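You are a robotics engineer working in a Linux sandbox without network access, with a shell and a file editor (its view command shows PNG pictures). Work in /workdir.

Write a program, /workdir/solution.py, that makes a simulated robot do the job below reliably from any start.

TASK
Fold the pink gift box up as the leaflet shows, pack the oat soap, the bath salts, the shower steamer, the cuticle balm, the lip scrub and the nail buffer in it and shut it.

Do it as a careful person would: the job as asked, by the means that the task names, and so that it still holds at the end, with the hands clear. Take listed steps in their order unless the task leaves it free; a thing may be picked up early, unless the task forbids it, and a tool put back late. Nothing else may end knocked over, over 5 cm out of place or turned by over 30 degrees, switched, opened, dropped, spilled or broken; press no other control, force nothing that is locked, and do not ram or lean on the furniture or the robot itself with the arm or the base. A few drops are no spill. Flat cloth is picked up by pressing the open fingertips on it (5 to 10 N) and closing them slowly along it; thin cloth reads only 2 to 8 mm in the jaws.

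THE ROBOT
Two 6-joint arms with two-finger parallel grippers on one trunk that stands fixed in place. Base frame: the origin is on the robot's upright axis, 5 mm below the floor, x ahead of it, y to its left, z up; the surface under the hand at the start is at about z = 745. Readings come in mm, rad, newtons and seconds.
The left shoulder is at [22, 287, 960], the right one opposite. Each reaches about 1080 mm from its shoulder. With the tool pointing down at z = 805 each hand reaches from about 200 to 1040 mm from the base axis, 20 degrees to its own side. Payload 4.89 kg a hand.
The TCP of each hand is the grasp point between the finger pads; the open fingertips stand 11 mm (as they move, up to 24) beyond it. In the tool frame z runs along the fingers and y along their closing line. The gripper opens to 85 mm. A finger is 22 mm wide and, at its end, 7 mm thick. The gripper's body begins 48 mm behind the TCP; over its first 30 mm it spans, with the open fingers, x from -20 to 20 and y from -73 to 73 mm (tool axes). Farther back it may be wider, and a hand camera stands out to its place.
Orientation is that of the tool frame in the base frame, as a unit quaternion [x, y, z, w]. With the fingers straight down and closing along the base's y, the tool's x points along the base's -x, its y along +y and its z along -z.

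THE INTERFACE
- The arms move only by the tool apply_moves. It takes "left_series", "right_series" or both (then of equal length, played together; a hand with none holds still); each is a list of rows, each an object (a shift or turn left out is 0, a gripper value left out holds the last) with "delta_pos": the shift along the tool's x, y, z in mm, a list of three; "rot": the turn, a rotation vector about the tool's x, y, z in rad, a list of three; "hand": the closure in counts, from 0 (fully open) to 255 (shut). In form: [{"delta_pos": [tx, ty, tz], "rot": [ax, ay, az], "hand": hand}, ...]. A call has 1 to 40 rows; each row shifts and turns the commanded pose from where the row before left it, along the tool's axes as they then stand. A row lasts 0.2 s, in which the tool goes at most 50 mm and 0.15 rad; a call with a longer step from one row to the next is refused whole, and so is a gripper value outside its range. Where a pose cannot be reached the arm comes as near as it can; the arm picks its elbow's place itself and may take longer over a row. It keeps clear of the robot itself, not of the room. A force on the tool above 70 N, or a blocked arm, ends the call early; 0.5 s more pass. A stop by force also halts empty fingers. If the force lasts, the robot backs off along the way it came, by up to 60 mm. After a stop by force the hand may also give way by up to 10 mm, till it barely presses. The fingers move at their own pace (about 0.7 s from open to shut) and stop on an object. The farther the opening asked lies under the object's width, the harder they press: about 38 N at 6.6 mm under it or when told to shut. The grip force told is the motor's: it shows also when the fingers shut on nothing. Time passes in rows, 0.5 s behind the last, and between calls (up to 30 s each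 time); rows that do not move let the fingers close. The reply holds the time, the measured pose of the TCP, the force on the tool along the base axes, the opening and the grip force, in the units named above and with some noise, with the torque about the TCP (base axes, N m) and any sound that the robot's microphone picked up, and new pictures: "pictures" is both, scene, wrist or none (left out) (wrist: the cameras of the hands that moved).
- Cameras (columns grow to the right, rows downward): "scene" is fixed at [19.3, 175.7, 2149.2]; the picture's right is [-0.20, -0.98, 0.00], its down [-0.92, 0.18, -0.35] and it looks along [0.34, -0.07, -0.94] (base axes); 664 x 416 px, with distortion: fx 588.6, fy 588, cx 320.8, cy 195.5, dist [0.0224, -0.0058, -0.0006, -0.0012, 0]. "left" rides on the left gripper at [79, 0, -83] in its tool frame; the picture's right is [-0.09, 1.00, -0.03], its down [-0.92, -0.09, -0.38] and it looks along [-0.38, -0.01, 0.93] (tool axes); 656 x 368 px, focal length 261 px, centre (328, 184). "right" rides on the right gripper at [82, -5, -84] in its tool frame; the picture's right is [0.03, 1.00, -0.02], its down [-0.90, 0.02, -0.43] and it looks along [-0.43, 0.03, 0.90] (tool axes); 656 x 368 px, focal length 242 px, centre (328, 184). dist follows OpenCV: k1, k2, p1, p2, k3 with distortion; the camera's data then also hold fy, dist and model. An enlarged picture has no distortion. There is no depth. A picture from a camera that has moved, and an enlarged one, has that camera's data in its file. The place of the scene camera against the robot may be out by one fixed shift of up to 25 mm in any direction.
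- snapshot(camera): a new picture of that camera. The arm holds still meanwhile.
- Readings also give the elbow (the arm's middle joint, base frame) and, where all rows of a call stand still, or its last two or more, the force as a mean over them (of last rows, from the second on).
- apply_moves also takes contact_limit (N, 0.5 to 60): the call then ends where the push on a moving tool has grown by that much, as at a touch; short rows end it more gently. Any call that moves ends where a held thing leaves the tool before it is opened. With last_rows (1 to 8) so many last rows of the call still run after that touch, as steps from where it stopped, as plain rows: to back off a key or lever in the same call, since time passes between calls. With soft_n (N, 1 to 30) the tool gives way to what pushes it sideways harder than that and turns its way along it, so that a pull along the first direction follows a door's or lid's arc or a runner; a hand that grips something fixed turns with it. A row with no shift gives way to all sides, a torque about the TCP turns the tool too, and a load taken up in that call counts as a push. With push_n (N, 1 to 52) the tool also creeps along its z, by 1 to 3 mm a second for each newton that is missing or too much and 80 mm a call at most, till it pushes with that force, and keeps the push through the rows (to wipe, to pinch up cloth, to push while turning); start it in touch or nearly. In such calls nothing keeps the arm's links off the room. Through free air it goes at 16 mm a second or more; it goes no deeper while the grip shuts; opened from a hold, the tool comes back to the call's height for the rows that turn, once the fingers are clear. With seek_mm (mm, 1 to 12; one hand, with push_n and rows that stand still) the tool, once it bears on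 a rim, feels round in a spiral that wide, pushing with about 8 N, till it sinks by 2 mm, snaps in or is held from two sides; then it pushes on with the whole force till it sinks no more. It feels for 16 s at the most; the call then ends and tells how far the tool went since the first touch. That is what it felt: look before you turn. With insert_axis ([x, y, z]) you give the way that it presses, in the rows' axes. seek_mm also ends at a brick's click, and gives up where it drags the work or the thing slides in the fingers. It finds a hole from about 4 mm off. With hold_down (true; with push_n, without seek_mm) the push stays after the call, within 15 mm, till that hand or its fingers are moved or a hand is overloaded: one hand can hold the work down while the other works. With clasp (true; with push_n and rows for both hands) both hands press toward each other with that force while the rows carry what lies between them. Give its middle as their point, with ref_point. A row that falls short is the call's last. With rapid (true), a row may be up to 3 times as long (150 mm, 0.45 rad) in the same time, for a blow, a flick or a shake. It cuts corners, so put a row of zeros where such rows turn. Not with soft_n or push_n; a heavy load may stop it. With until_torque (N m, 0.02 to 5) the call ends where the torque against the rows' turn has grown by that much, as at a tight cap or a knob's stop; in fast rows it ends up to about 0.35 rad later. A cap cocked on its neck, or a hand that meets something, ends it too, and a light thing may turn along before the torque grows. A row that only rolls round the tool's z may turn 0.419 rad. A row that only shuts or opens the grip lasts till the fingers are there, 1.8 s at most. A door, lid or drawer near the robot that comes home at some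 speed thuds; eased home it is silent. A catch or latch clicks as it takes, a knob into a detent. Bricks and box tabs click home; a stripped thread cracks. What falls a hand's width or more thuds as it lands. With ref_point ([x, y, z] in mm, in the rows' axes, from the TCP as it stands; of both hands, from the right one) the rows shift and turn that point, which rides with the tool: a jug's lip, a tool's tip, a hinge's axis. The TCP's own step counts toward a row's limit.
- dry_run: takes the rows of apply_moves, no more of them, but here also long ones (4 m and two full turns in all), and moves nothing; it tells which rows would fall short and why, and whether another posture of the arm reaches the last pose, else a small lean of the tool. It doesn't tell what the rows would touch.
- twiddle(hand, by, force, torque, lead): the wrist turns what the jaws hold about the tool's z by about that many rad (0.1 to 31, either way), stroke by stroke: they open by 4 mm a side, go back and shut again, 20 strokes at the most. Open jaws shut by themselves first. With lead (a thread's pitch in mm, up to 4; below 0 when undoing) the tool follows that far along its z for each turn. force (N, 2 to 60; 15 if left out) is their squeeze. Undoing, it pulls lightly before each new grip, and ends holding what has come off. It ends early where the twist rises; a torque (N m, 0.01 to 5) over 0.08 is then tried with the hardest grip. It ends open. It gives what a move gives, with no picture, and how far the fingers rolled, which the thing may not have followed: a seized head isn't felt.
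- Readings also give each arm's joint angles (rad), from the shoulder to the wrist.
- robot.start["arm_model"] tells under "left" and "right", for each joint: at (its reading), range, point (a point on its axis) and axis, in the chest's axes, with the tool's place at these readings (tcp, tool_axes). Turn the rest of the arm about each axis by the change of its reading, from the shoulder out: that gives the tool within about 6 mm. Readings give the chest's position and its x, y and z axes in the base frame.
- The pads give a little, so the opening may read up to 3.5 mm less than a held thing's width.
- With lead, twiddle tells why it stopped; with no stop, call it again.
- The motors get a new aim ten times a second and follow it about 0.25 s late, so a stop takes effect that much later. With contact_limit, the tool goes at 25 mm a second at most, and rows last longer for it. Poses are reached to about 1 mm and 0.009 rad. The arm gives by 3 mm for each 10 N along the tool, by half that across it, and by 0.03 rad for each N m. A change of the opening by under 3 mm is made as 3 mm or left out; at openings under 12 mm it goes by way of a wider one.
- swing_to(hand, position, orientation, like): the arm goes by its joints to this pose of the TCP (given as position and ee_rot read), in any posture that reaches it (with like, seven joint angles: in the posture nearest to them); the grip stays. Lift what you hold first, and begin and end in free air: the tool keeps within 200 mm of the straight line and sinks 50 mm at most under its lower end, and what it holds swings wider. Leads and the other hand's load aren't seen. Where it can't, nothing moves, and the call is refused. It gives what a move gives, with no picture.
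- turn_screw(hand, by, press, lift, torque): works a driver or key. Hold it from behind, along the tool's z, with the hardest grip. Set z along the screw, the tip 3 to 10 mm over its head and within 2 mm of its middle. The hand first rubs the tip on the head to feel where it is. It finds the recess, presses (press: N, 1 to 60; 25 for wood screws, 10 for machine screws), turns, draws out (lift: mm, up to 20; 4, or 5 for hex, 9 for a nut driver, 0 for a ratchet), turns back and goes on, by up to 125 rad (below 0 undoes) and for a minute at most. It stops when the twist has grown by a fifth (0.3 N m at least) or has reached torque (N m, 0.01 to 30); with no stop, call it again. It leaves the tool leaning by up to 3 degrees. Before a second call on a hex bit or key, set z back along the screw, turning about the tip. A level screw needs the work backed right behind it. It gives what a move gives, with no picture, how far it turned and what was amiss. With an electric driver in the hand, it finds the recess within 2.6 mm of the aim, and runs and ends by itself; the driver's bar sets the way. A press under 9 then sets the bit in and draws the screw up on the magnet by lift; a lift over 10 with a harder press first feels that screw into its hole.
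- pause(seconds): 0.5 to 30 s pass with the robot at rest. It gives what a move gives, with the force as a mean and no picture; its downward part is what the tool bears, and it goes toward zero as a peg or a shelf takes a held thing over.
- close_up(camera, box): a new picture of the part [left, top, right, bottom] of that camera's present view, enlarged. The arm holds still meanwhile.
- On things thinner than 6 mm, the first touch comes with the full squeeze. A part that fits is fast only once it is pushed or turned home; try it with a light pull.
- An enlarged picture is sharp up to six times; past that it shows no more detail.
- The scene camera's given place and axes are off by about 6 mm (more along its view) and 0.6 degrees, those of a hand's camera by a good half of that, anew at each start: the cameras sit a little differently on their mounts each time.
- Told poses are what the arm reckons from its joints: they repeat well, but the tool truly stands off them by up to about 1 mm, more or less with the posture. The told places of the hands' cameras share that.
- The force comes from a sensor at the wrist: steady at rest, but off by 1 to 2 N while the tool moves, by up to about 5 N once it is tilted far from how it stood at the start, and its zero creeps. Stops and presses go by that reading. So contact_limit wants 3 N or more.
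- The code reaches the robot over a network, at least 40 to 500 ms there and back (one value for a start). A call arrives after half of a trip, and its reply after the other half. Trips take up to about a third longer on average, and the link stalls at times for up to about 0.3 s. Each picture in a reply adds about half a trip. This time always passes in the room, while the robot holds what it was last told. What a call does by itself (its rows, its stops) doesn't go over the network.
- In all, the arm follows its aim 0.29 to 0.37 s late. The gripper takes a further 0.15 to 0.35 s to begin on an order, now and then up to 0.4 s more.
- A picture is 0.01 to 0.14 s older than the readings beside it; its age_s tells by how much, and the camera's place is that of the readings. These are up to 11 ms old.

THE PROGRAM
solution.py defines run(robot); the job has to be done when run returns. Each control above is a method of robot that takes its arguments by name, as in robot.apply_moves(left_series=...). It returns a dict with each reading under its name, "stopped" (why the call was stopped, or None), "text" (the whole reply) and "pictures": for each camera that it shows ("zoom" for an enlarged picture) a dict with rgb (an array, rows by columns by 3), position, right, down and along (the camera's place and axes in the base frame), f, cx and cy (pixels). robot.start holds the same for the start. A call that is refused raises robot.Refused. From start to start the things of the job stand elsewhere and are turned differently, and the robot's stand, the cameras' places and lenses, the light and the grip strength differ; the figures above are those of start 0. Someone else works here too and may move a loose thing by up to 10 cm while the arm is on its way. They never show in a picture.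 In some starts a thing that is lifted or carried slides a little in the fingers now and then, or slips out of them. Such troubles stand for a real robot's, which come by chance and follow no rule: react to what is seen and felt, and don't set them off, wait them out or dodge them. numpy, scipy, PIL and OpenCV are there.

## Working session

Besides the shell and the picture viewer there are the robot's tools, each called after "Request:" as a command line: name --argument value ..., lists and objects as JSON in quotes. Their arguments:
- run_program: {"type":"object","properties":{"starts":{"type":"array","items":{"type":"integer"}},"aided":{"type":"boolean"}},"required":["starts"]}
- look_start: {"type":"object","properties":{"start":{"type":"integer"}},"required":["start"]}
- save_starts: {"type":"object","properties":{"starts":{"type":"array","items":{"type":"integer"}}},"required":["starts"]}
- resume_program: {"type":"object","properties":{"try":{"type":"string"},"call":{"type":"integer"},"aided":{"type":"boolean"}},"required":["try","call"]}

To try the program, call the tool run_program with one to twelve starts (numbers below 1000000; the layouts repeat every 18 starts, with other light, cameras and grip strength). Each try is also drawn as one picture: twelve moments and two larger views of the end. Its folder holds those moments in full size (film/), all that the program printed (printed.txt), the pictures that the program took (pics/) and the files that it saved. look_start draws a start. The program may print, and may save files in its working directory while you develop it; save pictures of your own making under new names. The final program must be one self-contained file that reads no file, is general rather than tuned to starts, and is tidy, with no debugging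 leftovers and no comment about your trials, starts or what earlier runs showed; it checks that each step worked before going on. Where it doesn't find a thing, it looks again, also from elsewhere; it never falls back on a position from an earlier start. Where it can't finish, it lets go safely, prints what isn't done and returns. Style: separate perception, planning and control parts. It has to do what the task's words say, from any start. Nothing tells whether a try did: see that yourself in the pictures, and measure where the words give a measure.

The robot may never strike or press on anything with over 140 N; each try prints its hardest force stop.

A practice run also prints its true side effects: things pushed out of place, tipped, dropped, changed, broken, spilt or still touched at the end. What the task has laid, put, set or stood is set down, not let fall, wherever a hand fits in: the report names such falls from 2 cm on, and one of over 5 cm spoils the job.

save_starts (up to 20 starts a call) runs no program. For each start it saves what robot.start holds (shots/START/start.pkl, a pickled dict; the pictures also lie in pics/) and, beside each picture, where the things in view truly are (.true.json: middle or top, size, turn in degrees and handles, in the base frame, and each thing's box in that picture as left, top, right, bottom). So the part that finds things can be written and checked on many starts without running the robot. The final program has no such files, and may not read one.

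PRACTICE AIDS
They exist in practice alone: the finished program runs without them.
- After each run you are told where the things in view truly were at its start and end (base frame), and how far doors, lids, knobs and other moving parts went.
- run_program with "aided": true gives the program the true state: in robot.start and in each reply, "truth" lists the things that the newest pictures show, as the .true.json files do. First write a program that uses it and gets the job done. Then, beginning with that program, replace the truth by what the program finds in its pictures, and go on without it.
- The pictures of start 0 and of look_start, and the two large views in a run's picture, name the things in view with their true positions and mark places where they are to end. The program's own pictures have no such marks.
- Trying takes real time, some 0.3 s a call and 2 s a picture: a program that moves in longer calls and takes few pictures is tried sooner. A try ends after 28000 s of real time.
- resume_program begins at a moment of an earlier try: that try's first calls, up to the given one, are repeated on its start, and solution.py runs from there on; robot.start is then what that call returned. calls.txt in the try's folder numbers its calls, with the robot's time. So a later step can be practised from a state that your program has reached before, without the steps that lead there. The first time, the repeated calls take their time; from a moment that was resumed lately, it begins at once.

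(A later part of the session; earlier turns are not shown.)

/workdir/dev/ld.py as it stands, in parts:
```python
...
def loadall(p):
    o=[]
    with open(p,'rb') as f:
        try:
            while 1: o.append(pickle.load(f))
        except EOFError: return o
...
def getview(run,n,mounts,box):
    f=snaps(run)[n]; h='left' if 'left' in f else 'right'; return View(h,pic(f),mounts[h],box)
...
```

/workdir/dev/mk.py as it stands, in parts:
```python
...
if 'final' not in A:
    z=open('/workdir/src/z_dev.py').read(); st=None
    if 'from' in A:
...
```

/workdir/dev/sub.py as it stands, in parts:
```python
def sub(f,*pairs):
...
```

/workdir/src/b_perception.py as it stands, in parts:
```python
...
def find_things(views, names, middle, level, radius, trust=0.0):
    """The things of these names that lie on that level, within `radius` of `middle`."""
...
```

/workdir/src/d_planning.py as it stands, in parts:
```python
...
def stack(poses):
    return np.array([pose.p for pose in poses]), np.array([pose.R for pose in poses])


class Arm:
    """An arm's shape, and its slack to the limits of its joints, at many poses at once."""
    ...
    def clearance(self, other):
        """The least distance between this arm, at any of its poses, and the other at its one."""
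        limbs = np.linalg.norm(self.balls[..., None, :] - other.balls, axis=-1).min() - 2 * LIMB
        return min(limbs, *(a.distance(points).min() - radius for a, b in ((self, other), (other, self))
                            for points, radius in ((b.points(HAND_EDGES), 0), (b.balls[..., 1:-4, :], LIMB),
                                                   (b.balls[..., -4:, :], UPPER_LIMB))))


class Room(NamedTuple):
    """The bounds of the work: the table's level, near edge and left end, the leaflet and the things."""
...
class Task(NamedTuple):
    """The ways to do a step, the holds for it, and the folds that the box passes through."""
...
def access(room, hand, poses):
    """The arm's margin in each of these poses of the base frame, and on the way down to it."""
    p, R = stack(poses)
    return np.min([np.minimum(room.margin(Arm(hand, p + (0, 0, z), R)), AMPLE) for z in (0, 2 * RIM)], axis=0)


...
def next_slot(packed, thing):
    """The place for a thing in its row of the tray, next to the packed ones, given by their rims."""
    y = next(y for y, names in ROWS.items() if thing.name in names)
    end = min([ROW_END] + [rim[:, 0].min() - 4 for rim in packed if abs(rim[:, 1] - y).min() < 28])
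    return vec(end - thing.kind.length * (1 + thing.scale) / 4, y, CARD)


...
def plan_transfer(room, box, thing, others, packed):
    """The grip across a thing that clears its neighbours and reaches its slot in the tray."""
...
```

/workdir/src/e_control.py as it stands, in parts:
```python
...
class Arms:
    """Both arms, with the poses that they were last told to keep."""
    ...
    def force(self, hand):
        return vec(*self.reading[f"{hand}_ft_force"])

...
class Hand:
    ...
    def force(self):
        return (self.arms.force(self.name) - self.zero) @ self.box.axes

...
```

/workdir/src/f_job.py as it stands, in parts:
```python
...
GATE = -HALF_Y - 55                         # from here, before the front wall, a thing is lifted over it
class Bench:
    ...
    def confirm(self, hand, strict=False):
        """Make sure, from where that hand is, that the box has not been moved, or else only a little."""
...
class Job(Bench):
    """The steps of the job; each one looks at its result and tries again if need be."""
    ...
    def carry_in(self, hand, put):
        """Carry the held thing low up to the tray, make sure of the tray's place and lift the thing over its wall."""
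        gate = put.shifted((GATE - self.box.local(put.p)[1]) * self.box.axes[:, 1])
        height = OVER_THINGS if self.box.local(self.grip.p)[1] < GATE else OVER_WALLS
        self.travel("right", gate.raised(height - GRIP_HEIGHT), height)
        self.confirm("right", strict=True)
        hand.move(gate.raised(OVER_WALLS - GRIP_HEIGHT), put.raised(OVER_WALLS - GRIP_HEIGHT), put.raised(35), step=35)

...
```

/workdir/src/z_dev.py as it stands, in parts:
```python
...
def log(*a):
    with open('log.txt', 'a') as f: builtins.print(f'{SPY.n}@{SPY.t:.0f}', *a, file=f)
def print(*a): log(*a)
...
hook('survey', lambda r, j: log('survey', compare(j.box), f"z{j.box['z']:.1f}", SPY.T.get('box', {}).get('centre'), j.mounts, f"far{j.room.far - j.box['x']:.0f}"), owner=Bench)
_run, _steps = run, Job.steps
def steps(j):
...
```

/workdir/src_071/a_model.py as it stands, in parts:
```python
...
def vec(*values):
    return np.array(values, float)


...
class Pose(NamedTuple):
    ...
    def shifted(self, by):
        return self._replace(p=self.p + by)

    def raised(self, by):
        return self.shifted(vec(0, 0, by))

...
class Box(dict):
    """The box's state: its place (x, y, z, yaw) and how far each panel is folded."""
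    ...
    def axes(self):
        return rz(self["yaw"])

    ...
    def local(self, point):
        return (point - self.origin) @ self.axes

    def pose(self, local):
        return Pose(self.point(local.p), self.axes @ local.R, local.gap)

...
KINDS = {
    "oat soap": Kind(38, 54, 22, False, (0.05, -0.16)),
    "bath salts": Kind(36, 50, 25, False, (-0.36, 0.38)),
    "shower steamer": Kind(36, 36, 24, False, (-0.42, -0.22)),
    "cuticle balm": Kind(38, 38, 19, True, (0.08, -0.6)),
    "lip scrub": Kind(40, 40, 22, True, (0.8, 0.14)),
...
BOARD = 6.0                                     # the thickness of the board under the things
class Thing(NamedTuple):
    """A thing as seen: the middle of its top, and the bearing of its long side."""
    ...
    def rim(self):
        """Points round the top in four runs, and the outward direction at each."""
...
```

View /tmp/a.png

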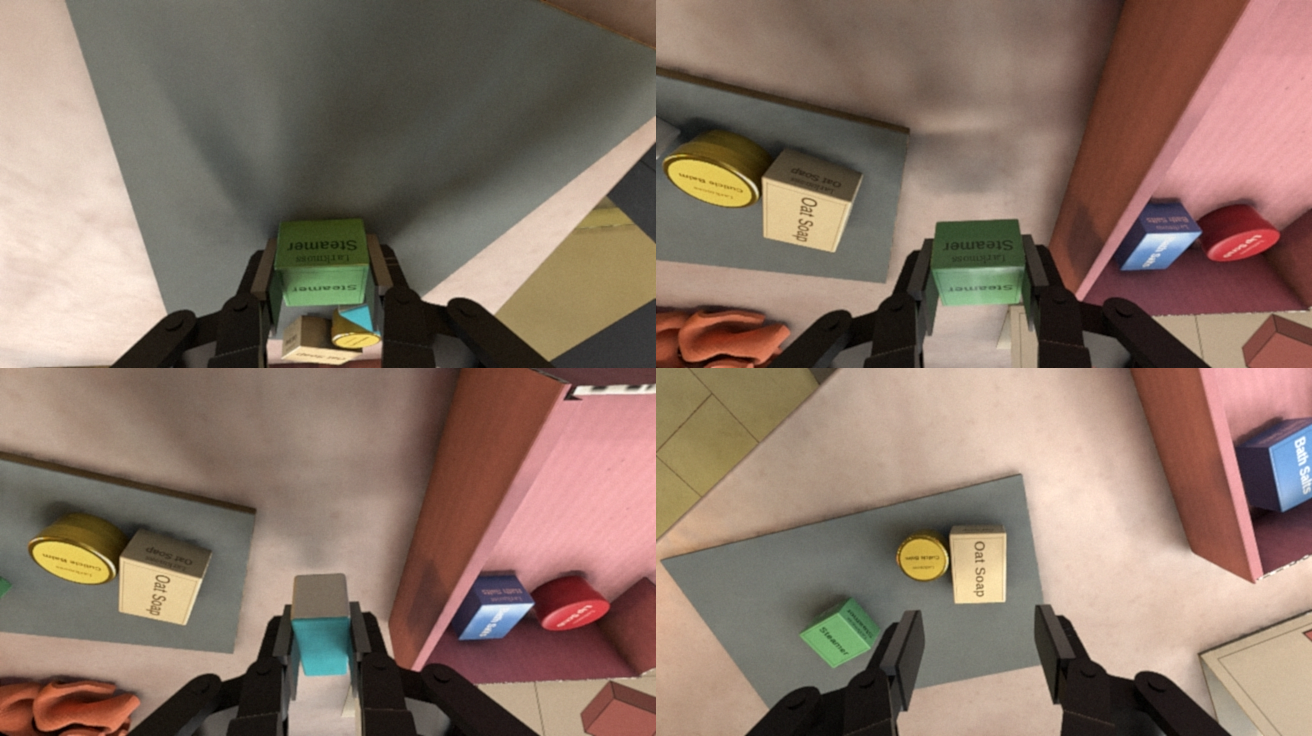

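```bash
cd /workdir && cat > /tmp/g.py <<'E'
exec(open('dev/ld.py').read())
run='075_start44'
L=loadall(f'runs/{run}/looks.pkl'); st=loadall(f'runs/{run}/states.pkl')[0]
l=[l for l in L if l['n']<869][-1]; box=Box(l['fit']); room=Room(*st['room'])
vs=[getview(run,n,l['mounts'],box) for n in (855,857)]
T=find_things(vs,list(KINDS),vec(430,-100,room.level),room.level+BOARD,240)
print(room[:4],box['x'],box['y'],box['yaw'])
for k,t in T.items(): print(k,t.top,t.yaw,t.scale)
packed=[]
for nme in ('bath salts','lip scrub'):
    t=Thing(nme,np.zeros(3),0,1,1); t=t._replace(top=next_slot(packed,t)+(0,0,22)); packed.append(t.rim()[0])
th=T['shower steamer']; others=[t for k,t in T.items() if k!='shower steamer']
_pt=pack_task
for i in range(6):
    pack_task=lambda: Task([_pt().ways[i]])
    tr=plan_transfer(room,box,th,others,packed)
    put=tr.put; gate=put.shifted((GATE - box.local(put.p)[1]) * box.axes[:, 1])
    a=Arm('right',*stack([gate.raised(40),gate.raised(68),put.raised(68),put.raised(35)]))
    rest=room.rest('left')
    print(i,_pt().ways[i][1:3],round(tr.score,1),tr.free,access(room,'right',[tr.pick,put]),a.slack,a.yaw,a.clearance(Arm('left',rest.p,rest.R)))
E
python3 /tmp/g.py; grep -E "^8[67][0-9]@" runs/075_start44/log.txt | head; ls runs/075_start44/ runs/075_start44/film
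```

```text
(np.float64(737.0), (np.float64(293.7640699627951), np.float64(0.0800000000000004)), np.float64(631.665557547737), np.float64(590.7510498922436)) 466.9301627442708 194.24382277336085 -8.495963144023928
shower steamer [ 414.5 -164.5  765.3] 80.0 1.09
nail buffer [ 391.5 -107.5  765.3] 114.0 0.985
oat soap [439.5 -42.  765.3] 141.0 1.0
cuticle balm [409.5 -67.5 765.3] -3.0 0.88
0 (Carry(tilt=0), False) 65.1 11.023862465184393 [20. 20.] [301.2 295.6 141.3 146.3] [-8.5 -8.5 -8.5 -8.5] 153.8684412791621
1 (Carry(tilt=0), True) 61.0 11.023862465184397 [20. 20.] [181.5 181.5 141.3 146.3] [171.5 171.5 171.5 171.5] 153.8684412791621
2 (Carry(tilt=12), False) 67.5 13.73056748841708 [20. 20.] [331.  326.2 165.2 169.5] [-8.5 -8.5 -8.5 -8.5] 153.40144742790423
3 (Carry(tilt=12), True) 59.4 13.730567488417083 [20. 20.] [197.9 197.9 165.2 169.5] [171.5 171.5 171.5 171.5] 153.40144742790423
4 (Carry(tilt=24), False) 65.0 14.0 [20. 20.] [307.2 310.5 184.9 187.9] [-8.5 -8.5 -8.5 -8.5] 143.15385870217477
5 (Carry(tilt=24), True) 57.0 14.0 [20. 20.] [209.2 209.2 184.9 187.9] [171.5 171.5 171.5 171.5] 143.15385870217477
863@1654   touch right -0.1
866@1657   things steamer:0.42[0,4]
869@1662   confirm 47 0.80 ['err[-4.2,0.8,0.1]']
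871@1666 setback with the shower steamer: an arm fell short of its goal
875@1674   touch right 0.8
runs/075_start44/:
calls.txt
film
film.png
log.txt
looks.pkl
pics
printed.txt
solution.py
states.pkl
trace.txt

runs/075_start44/film:
00_1188s.png
01_1251s.png
02_1319s.png
03_1319s.png
04_1390s.png
05_1464s.png
06_1545s.png
07_1627s.png
08_1713s.png
09_1713s.png
10_1806s.png
11_1815s.png
```

```bash
cd /workdir && python3 - <<'E'
exec(open('dev/sub.py').read())
sub('f', 'self.confirm("right", strict=True)', 'self.confirm("left", strict=True)')
s=open('src/z_dev.py').read()
s=s.replace("_run, _steps = run, Job.steps","""_check = Arms._check_arrival
def check(a, hands):
    aims = dict(a.aim)
    try: _check(a, hands)
    except Setback:
        for h in hands: log('  ASTRAY', h, aims[h].p, a.pose(h).p - aims[h].p, Rotation.from_matrix(a.pose(h).R @ aims[h].R.T).as_rotvec(degrees=True), a.force(h), a.reading[h + '_joint angles'])
        raise
Arms._check_arrival = check
_run, _steps = run, Job.steps""")
open('src/z_dev.py','w').write(s)
E
python3 dev/mk.py && cat src/a_model.py src/c_motions.py
```

```text
"""Fold a gift box from its flat blank, pack six things in it and shut it.

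The parts: geometry (frames, the box, the things), perception (hand cameras),
planning (reach, clearance, which hand does what), control (moves, touch) and the job.
Lengths are in mm, angles in degrees, forces in newtons.

The box's frame has its origin on the table under the middle of the floor, y toward
the lid and x toward the side wall that is farther from the robot.
"""
import itertools
import re
from functools import partial
from typing import NamedTuple, Optional

import cv2
import numpy as np
from scipy.optimize import least_squares
from scipy.spatial.transform import Rotation


# ======================================================================== geometry

HANDS = ("left", "right")
OTHER = {"left": "right", "right": "left"}
DOWN = np.diag([-1.0, 1.0, -1.0])
TIP = 24.0              # the shut fingertips, beyond the TCP
FINGER = 11.0           # half a finger's width
OPEN = 85.0


class Failure(Exception):
    """A step of the job could not be done."""


def vec(*values):
    return np.array(values, float)


def sin(angle):
    return np.sin(np.radians(angle))


def cos(angle):
    return np.cos(np.radians(angle))


def wrap(angle, period=360.0):
    return (angle + period / 2) % period - period / 2


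def bearing(v):
    return np.degrees(np.arctan2(v[..., 1], v[..., 0]))


def turn(axis, angle=1.0):
    return cv2.Rodrigues(np.radians(np.asarray(axis, float) * angle))[0]


def rx(angle):
    return turn((1, 0, 0), angle)


def ry(angle):
    return turn((0, 1, 0), angle)


def rz(angle):
    return turn((0, 0, 1), angle)


def lean(toward, angle):
    """The turn that leans an upright hand's wrist toward that bearing."""
    return turn((-sin(toward), cos(toward), 0), angle)


def tip_reach(gap):
    """How far the fingertips stand beyond the TCP at that opening."""
    return TIP - 13 * (gap / OPEN) ** 2.5


class Pose(NamedTuple):
    """Place and axes of a TCP, and the opening to ask for on the way there."""
    p: np.ndarray
    R: np.ndarray
    gap: Optional[float] = None

    def point(self, at=(0, 0, TIP)):
        return self.p + self.R @ at

    def shifted(self, by):
        return self._replace(p=self.p + by)

    def raised(self, by):
        return self.shifted(vec(0, 0, by))

    def opened(self, gap):
        return self._replace(gap=gap)


def tool(point, rotation, at=(0, 0, TIP), gap=None):
    """The pose, turned so from straight down, that puts the tool's point `at` on `point`."""
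    R = rotation @ DOWN
    return Pose(np.asarray(point, float) - R @ at, R, gap)


CARD = 1.5
HALF_X, HALF_Y, HEIGHT = 95.7, 89.7, 52.3       # the tray, from crease to crease
RIM = HEIGHT + CARD                             # the top of the doubled front wall
LID_X, LID_START, LID_END = 92.3, 141.3, 313.5
FLAP = 44.6                                     # the depth of the lid's wings and tuck flap
OVERFOLD = 157.0                                # a crease folded so far, and held, springs back to square
SPLAY = -26.0                                   # overfolding a side wall bends its ears outward
SIDES = {"near": -1, "far": 1}
ENDS = {"front": -1, "back": 1}


class Panel(NamedTuple):
    """A piece of the flat blank, with a point of its crease and the way out from there."""
    parent: Optional[str]
    crease: tuple
    outward: tuple
    outline: list


def _blank():
    def band(x, y0, y1, x1=None):
        return [(-x, y0), (x, y0), (x1 or x, y1), (-(x1 or x), y1)]

    panels = {
        "floor": Panel(None, (0, HALF_Y), (0, -1), band(HALF_X, -HALF_Y, HALF_Y)),
        "front wall": Panel("floor", (0, -HALF_Y), (0, -1), band(97, -HALF_Y, -141.5)),
        "wall top": Panel("front wall", (0, -141.5), (0, -1), band(94, -141.5, -146.8)),
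        "inner wall": Panel("wall top", (0, -146.8), (0, -1), band(94, -146.8, -196.8, 91.5)),
        "back wall": Panel(None, (0, HALF_Y), (0, 1), band(96, HALF_Y, LID_START)),
        "lid": Panel("back wall", (0, LID_START), (0, 1), band(LID_X, LID_START, LID_END)),
        "tuck flap": Panel("lid", (0, LID_END), (0, 1), band(89, LID_END, LID_END + FLAP, 77.5)),
    }
    wall = [(HALF_X, -87), (148, -87), (148, 87), (HALF_X, 87)]
    ear = [(98, 87), (147, 87), (147, 127), (137, 146), (98, 146)]
    wing = [(LID_X, 148), (109, 156), (123, 168), (132, 182), (137, 199), (137, 294), (LID_X, 310)]
    for side, sx in SIDES.items():
        panels[f"{side} wall"] = Panel("floor", (sx * HALF_X, 0), (sx, 0), [(sx * x, y) for x, y in wall])
        panels[f"{side} wing"] = Panel("lid", (sx * LID_X, 250), (sx, 0), [(sx * x, y) for x, y in wing])
        for end, sy in ENDS.items():
            panels[f"{side} {end} ear"] = Panel(f"{side} wall", (sx * HALF_X, sy * 87), (0, sy),
                                                [(sx * x, sy * y) for x, y in ear])
    return panels


def _along_outline(outline, step):
    """Points on a closed outline, and the outline's direction at each."""
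    points, directions = [], []
    for a, b in zip(np.array(outline, float), np.roll(outline, -1, axis=0)):
        length = np.linalg.norm(b - a)
        count = max(1, round(length / step))
        points += [a + (b - a) * (i + 0.5) / count for i in range(count)]
        directions += [(b - a) / length] * count
    return np.array(points), np.array(directions)


PANELS = _blank()
EDGES = {name: _along_outline(panel.outline, 6) for name, panel in PANELS.items()}
LATCHED = dict.fromkeys(("near front ear", "far front ear", "front wall", "wall top", "inner wall"), 90.0)


class Box(dict):
    """The box's state: its place (x, y, z, yaw) and how far each panel is folded."""

    @classmethod
    def flat(cls, x, y, z, yaw):
        return cls(dict.fromkeys(PANELS, 0.0), x=x, y=y, z=z, yaw=yaw)

    def but(self, changes):
        return Box({**self, **dict(changes)})

    def loose(self):
        """The panels that are folded and free to spring."""
        held = LATCHED if LATCHED.items() <= self.items() else ()
        return [name for name in PANELS if abs(self[name]) > 5 and name not in held]

    @property
    def origin(self):
        return vec(self["x"], self["y"], self["z"])

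    @property
    def axes(self):
        return rz(self["yaw"])

    def point(self, local):
        return self.origin + np.asarray(local, float) @ self.axes.T

    def local(self, point):
        return (point - self.origin) @ self.axes

    def pose(self, local):
        return Pose(self.point(local.p), self.axes @ local.R, local.gap)

    def frames(self):
        """For each panel (R, t): its flat point q lies at R q + t, in the middle of the card."""
        frames = {None: (self.axes, self.point((0, 0, CARD / 2)))}
        for name, panel in PANELS.items():
            R, t = frames[panel.parent]
            fold = turn((panel.outward[1], -panel.outward[0], 0), self[name])
            crease = vec(*panel.crease, 0)
            frames[name] = (R @ fold, t + R @ (crease - fold @ crease))
        del frames[None]
        return frames

    def faces(self):
        """The corners of each panel."""
        return [np.array(PANELS[name].outline) @ R[:, :2].T + t for name, (R, t) in self.frames().items()]

    def bounds(self):
        corners = np.vstack(self.faces())
        return corners.min(axis=0), corners.max(axis=0)

    def edges(self):
        """Points on the edges of the panels' inner faces, and the edges' directions."""
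        frames = self.frames().items()
        return (np.vstack([EDGES[name][0] @ R[:, :2].T + t + R[:, 2] * CARD / 2 for name, (R, t) in frames]),
                np.vstack([EDGES[name][1] @ R[:, :2].T for name, (R, _) in frames]))


class Kind(NamedTuple):
    """A thing's usual size, and its colour against the table as (log red/green, log blue/green)."""
    width: float
    length: float
    height: float
    round: bool
    colour: tuple


KINDS = {
    "oat soap": Kind(38, 54, 22, False, (0.05, -0.16)),
    "bath salts": Kind(36, 50, 25, False, (-0.36, 0.38)),
    "shower steamer": Kind(36, 36, 24, False, (-0.42, -0.22)),
    "cuticle balm": Kind(38, 38, 19, True, (0.08, -0.6)),
    "lip scrub": Kind(40, 40, 22, True, (0.8, 0.14)),
    "nail buffer": Kind(24, 60, 22, False, (-0.7, 0.18)),
}
BOARD = 6.0                                     # the thickness of the board under the things


class Thing(NamedTuple):
    """A thing as seen: the middle of its top, and the bearing of its long side."""
    name: str
    top: np.ndarray
    yaw: float
    scale: float
    score: float

    @property
    def kind(self):
        return KINDS[self.name]

    def rim(self):
        """Points round the top in four runs, and the outward direction at each."""
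        if self.kind.round:
            angles = np.arange(0, 360, 360 / 32)
            normals = np.column_stack([cos(angles), sin(angles), 0 * angles])
            points = normals
        else:
            normals = np.repeat([(1, 0, 0), (0, 1, 0), (-1, 0, 0), (0, -1, 0)], 8, axis=0)
            points = normals + normals[:, [1, 0, 2]] * np.tile(np.linspace(-0.85, 0.85, 8), 4)[:, None]
        half, axes = vec(self.kind.length, self.kind.width, 0) * self.scale / 2, rz(self.yaw)
        return self.top + points * half @ axes.T, normals @ axes.T


# =============================================================== planning: motions
# Each motion is a set of tool poses in the box's frame; poses() lists the ones
# that decide about reach and room, beginning with the one it starts from.

class Probe:
    """The shut fingertips feel for the middle of the floor."""

    @staticmethod
    def at(z):
        return tool((0, 0, z), rz(0), gap=0)

    def poses(self):
        return [self.at(25), self.at(0)]


class Flap(NamedTuple):
    """The side of the shut fingers lifts a flap by friction on its edge and lays it over."""
    hinge: np.ndarray
    outward: np.ndarray
    depth: float
    end: float
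    force, dwell = 9.5, 1
    stages = (0, 4, 14, 28)

    def at(self, out, z):
        rotation = rz(bearing(-self.outward)) @ ry(0.5)
        return tool(self.hinge + out * self.outward + (0, 0, z), rotation, (-FINGER, 0, TIP), 0)

    def on_edge(self, push, angle, z):
        return self.at((self.depth - push) * cos(angle), (self.depth - push) * sin(angle) + z)

    def folding(self):
        radius, half = self.depth - FINGER, CARD / 2
        under = [self.on_edge(-2, 0, 0.7), self.on_edge(3, 0, 1), self.on_edge(3, 0, 2)]
        up = [self.on_edge(3, a, -3 - 0.03 * a) for a in range(15, 56, 10)]
        over = [self.at(radius * cos(a) + half * sin(a), radius * sin(a) + half * (1 - cos(a)))
                for a in np.linspace(75, self.end, 6)]
        return under + up + over

    def leaving(self):
        radius = self.depth - FINGER
        return [self.at(-radius / 2, radius), self.at(10, self.depth + 12)]

    def poses(self):
        return [self.on_edge(-9, 0, 70), self.on_edge(-12, 0, 0), self.folding()[-1], *self.leaving()]


class FrontLift(NamedTuple):
    """The side of the shut fingers lifts the front panels by friction on their side edge."""
    outward: np.ndarray
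    end: float
    force, dwell = 8.5, 6

    @property
    def stages(self):
        return [a for a in (0, 4, 12, 22, 36, 56, 76) if a < self.end] + [self.end]

    def on_edge(self, push, angle, z):
        sx = self.outward[0]
        point = (sx * (92 - push), -HALF_Y - 88 * cos(angle), 88 * sin(angle) + z)
        return tool(point, rz(-3.5 * sx) @ ry(-0.5 * sx), (sx * FINGER, 7, TIP), 0)

    def poses(self):
        return [self.on_edge(-9, 0, 75)] + [self.on_edge(-12, a, 0) for a in (0, self.end / 2, self.end)]


class Fork(NamedTuple):
    """The barely open fingers straddle an ear and turn it about its upright crease."""
    sx: int
    sy: int
    start: float

    def at(self, angle, gap):
        along = vec(-self.sx * sin(angle), self.sy * cos(angle), 0)
        return tool(vec(self.sx * HALF_X, self.sy * 87, 25) + 50 * along, rz(bearing(-self.sx * along)), gap=gap)

    def turning(self, start, end):
        return [self.at(a, 5) for a in np.linspace(start, end, 2 + int(abs(end - start) / 18))]

    def poses(self):
        return [self.at(self.start, 50).raised(55), self.at(self.start, 50), *self.turning(self.start, OVERFOLD),
                self.at(90, 20).raised(55)]


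class Pinch(NamedTuple):
    """The fingers take a standing side wall by its faces."""
    sx: int
    y: float
    tilt: float = 0.0
    tipping: float = 0.0

    def at(self, gap):
        return tool((self.sx * HALF_X, self.y, 18 + 0.14 * abs(self.tilt)), rx(self.tilt) @ rz(-90), gap=gap)

    def tipped(self):
        """The tray rolls back over the crease of the back wall, which slides in under it."""
        grip, crease = self.at(0), vec(0, HALF_Y, CARD / 2)
        return [Pose(crease + rx(-a) @ (grip.p - crease) + (0, -2 * HALF_Y * (1 - cos(a)), min(a / 10, CARD)),
                     rx(-a) @ grip.R, 0) for a in np.arange(0, self.tipping + 1, 8)]

    def poses(self):
        return [self.at(36).raised(65), *self.tipped()]


class Roll:
    """The fingers raise the front wall, press its top flat and pinch the inner wall in."""

    @staticmethod
    def at(y, z, tilt, gap=0, finger=1):
        return tool((0, y - HALF_Y, z), rx(tilt), (0, finger * gap / 2, tip_reach(gap)), gap)

    def on_top(self, angle, press):
        out = CARD / 2 - press + 7 * sin(max(0, 35 - angle))
        return self.at(15 * sin(angle) - out * cos(angle), 52.5 + 15 * cos(angle) + out * sin(angle),
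                       min(55, 90 - angle))

    def raising(self):
        arc = [self.at(-radius * cos(a), radius * sin(a), tilt)
               for a, radius, tilt in ((30, 87, 45), (45, 85, 55), (60, 78, 55), (75, 72, 55))]
        return [self.at(-115, 60, 45), self.at(-108, 28, 45), self.at(-85, 26, 45), *arc, self.on_top(0, 0)]

    def rolling(self):
        flat = [self.on_top(a, press) for a, press in ((20, 1), (35, 2), (55, 3), (72, 4), (90, 4))]
        down = [self.at(y, z, tilt, gap, -1) for y, z, tilt, gap in
                ((-5, 40, 10, 36), (-1.5, 30, 5, 32), (-1.5, 18, 0, 28), (-1.5, 9, 0, 26))]
        pinch = [self.at(-1.5, z, 0, gap, -1) for z, gap in ((11, 21), (13, 16), (15, 12), (16, 5), (13, 5))]
        return [flat] + [[pose] for pose in (self.at(32, 52.5, -3, 42), *down, *pinch)]

    def leaving(self, z):
        return self.at(-8, z, 0, 20, -1)

    def latching(self):
        return self.at(6.5, RIM, 0)

    def poses(self):
        return [self.at(-115, 100, 45), *self.raising()[1::2], *[leg[-1] for leg in self.rolling()[:6]]]


class Shut(NamedTuple):
    """One hand swings the lid over while the other's fingertip guides the tuck flap in."""
    start: float

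    @staticmethod
    def at(y, z, tilt=25):
        return tool((0, y, z), rx(-tilt) @ rz(-90), (-FINGER, 0, TIP), 0)

    @staticmethod
    def guide(tilt, press=0):
        return tool((0, -HALF_Y - CARD / 2 + press * tilt / 120, RIM - press), rx(tilt) @ rz(90), (1, 0, TIP), 0)

    def raising(self):
        if self.start > 30:
            return [self.on_lid(self.start - 15).raised(30), self.on_lid(self.start - 15)]
        arc = [self.at(HALF_Y + 205 * cos(a), 205 * sin(a)) for a in (12, 25, 40, 60, 80, 90)]
        return [self.at(350, 140), self.at(350, 12), self.at(300, 12), *arc]

    def swinging(self):
        return [self.on_lid(a) for a in (10, 20, 30, 40, 50, 58) if a > self.start - 15]

    def tucking(self):
        """The lid's angles, and how far the guiding finger leans at each."""
        return [(a, tilt) for a, tilt in ((60, 20), (63, 12), (68, 10), (73, 14), (78, 26)) if a > self.start - 15]

    def on_lid(self, angle):
        return self.at(HALF_Y - 125 * sin(angle) + cos(angle), HEIGHT + 125 * cos(angle) + sin(angle),
                       min(38, 25 + angle / 4))

    def poses(self):
        return self.raising() + self.swinging()[1::2]


class Push(NamedTuple):
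    """The open fingers push the shut box away from the robot by its near wall."""
    distance: float

    @staticmethod
    def at(push):
        return tool((push - HALF_X, 0, 18), rz(0), (-FINGER, 0, tip_reach(60)), 60)

    def poses(self):
        return [self.at(-15).raised(RIM), self.at(-15), self.at(self.distance), self.at(self.distance - 15)]


ROWS = {-27: ("oat soap", "bath salts", "cuticle balm"), 31: ("nail buffer", "shower steamer", "lip scrub")}
ROW_END = 80.0          # beyond this the lid's wings come down
GRIP_HEIGHT = 7.0       # of the fingertips, over a thing's foot


class Carry(NamedTuple):
    """The hand, leaning about its closing line, sets things down in the tray."""
    tilt: float

    def at(self, foot, yaw, gap):
        return tool(foot + vec(0, 0, GRIP_HEIGHT), rz(yaw) @ ry(-self.tilt), (0, 0, tip_reach(gap)), gap)

    def poses(self):
        return [self.at(vec(x, y, 0), 0, 45) for x in (-60, 60) for y in ROWS]
```

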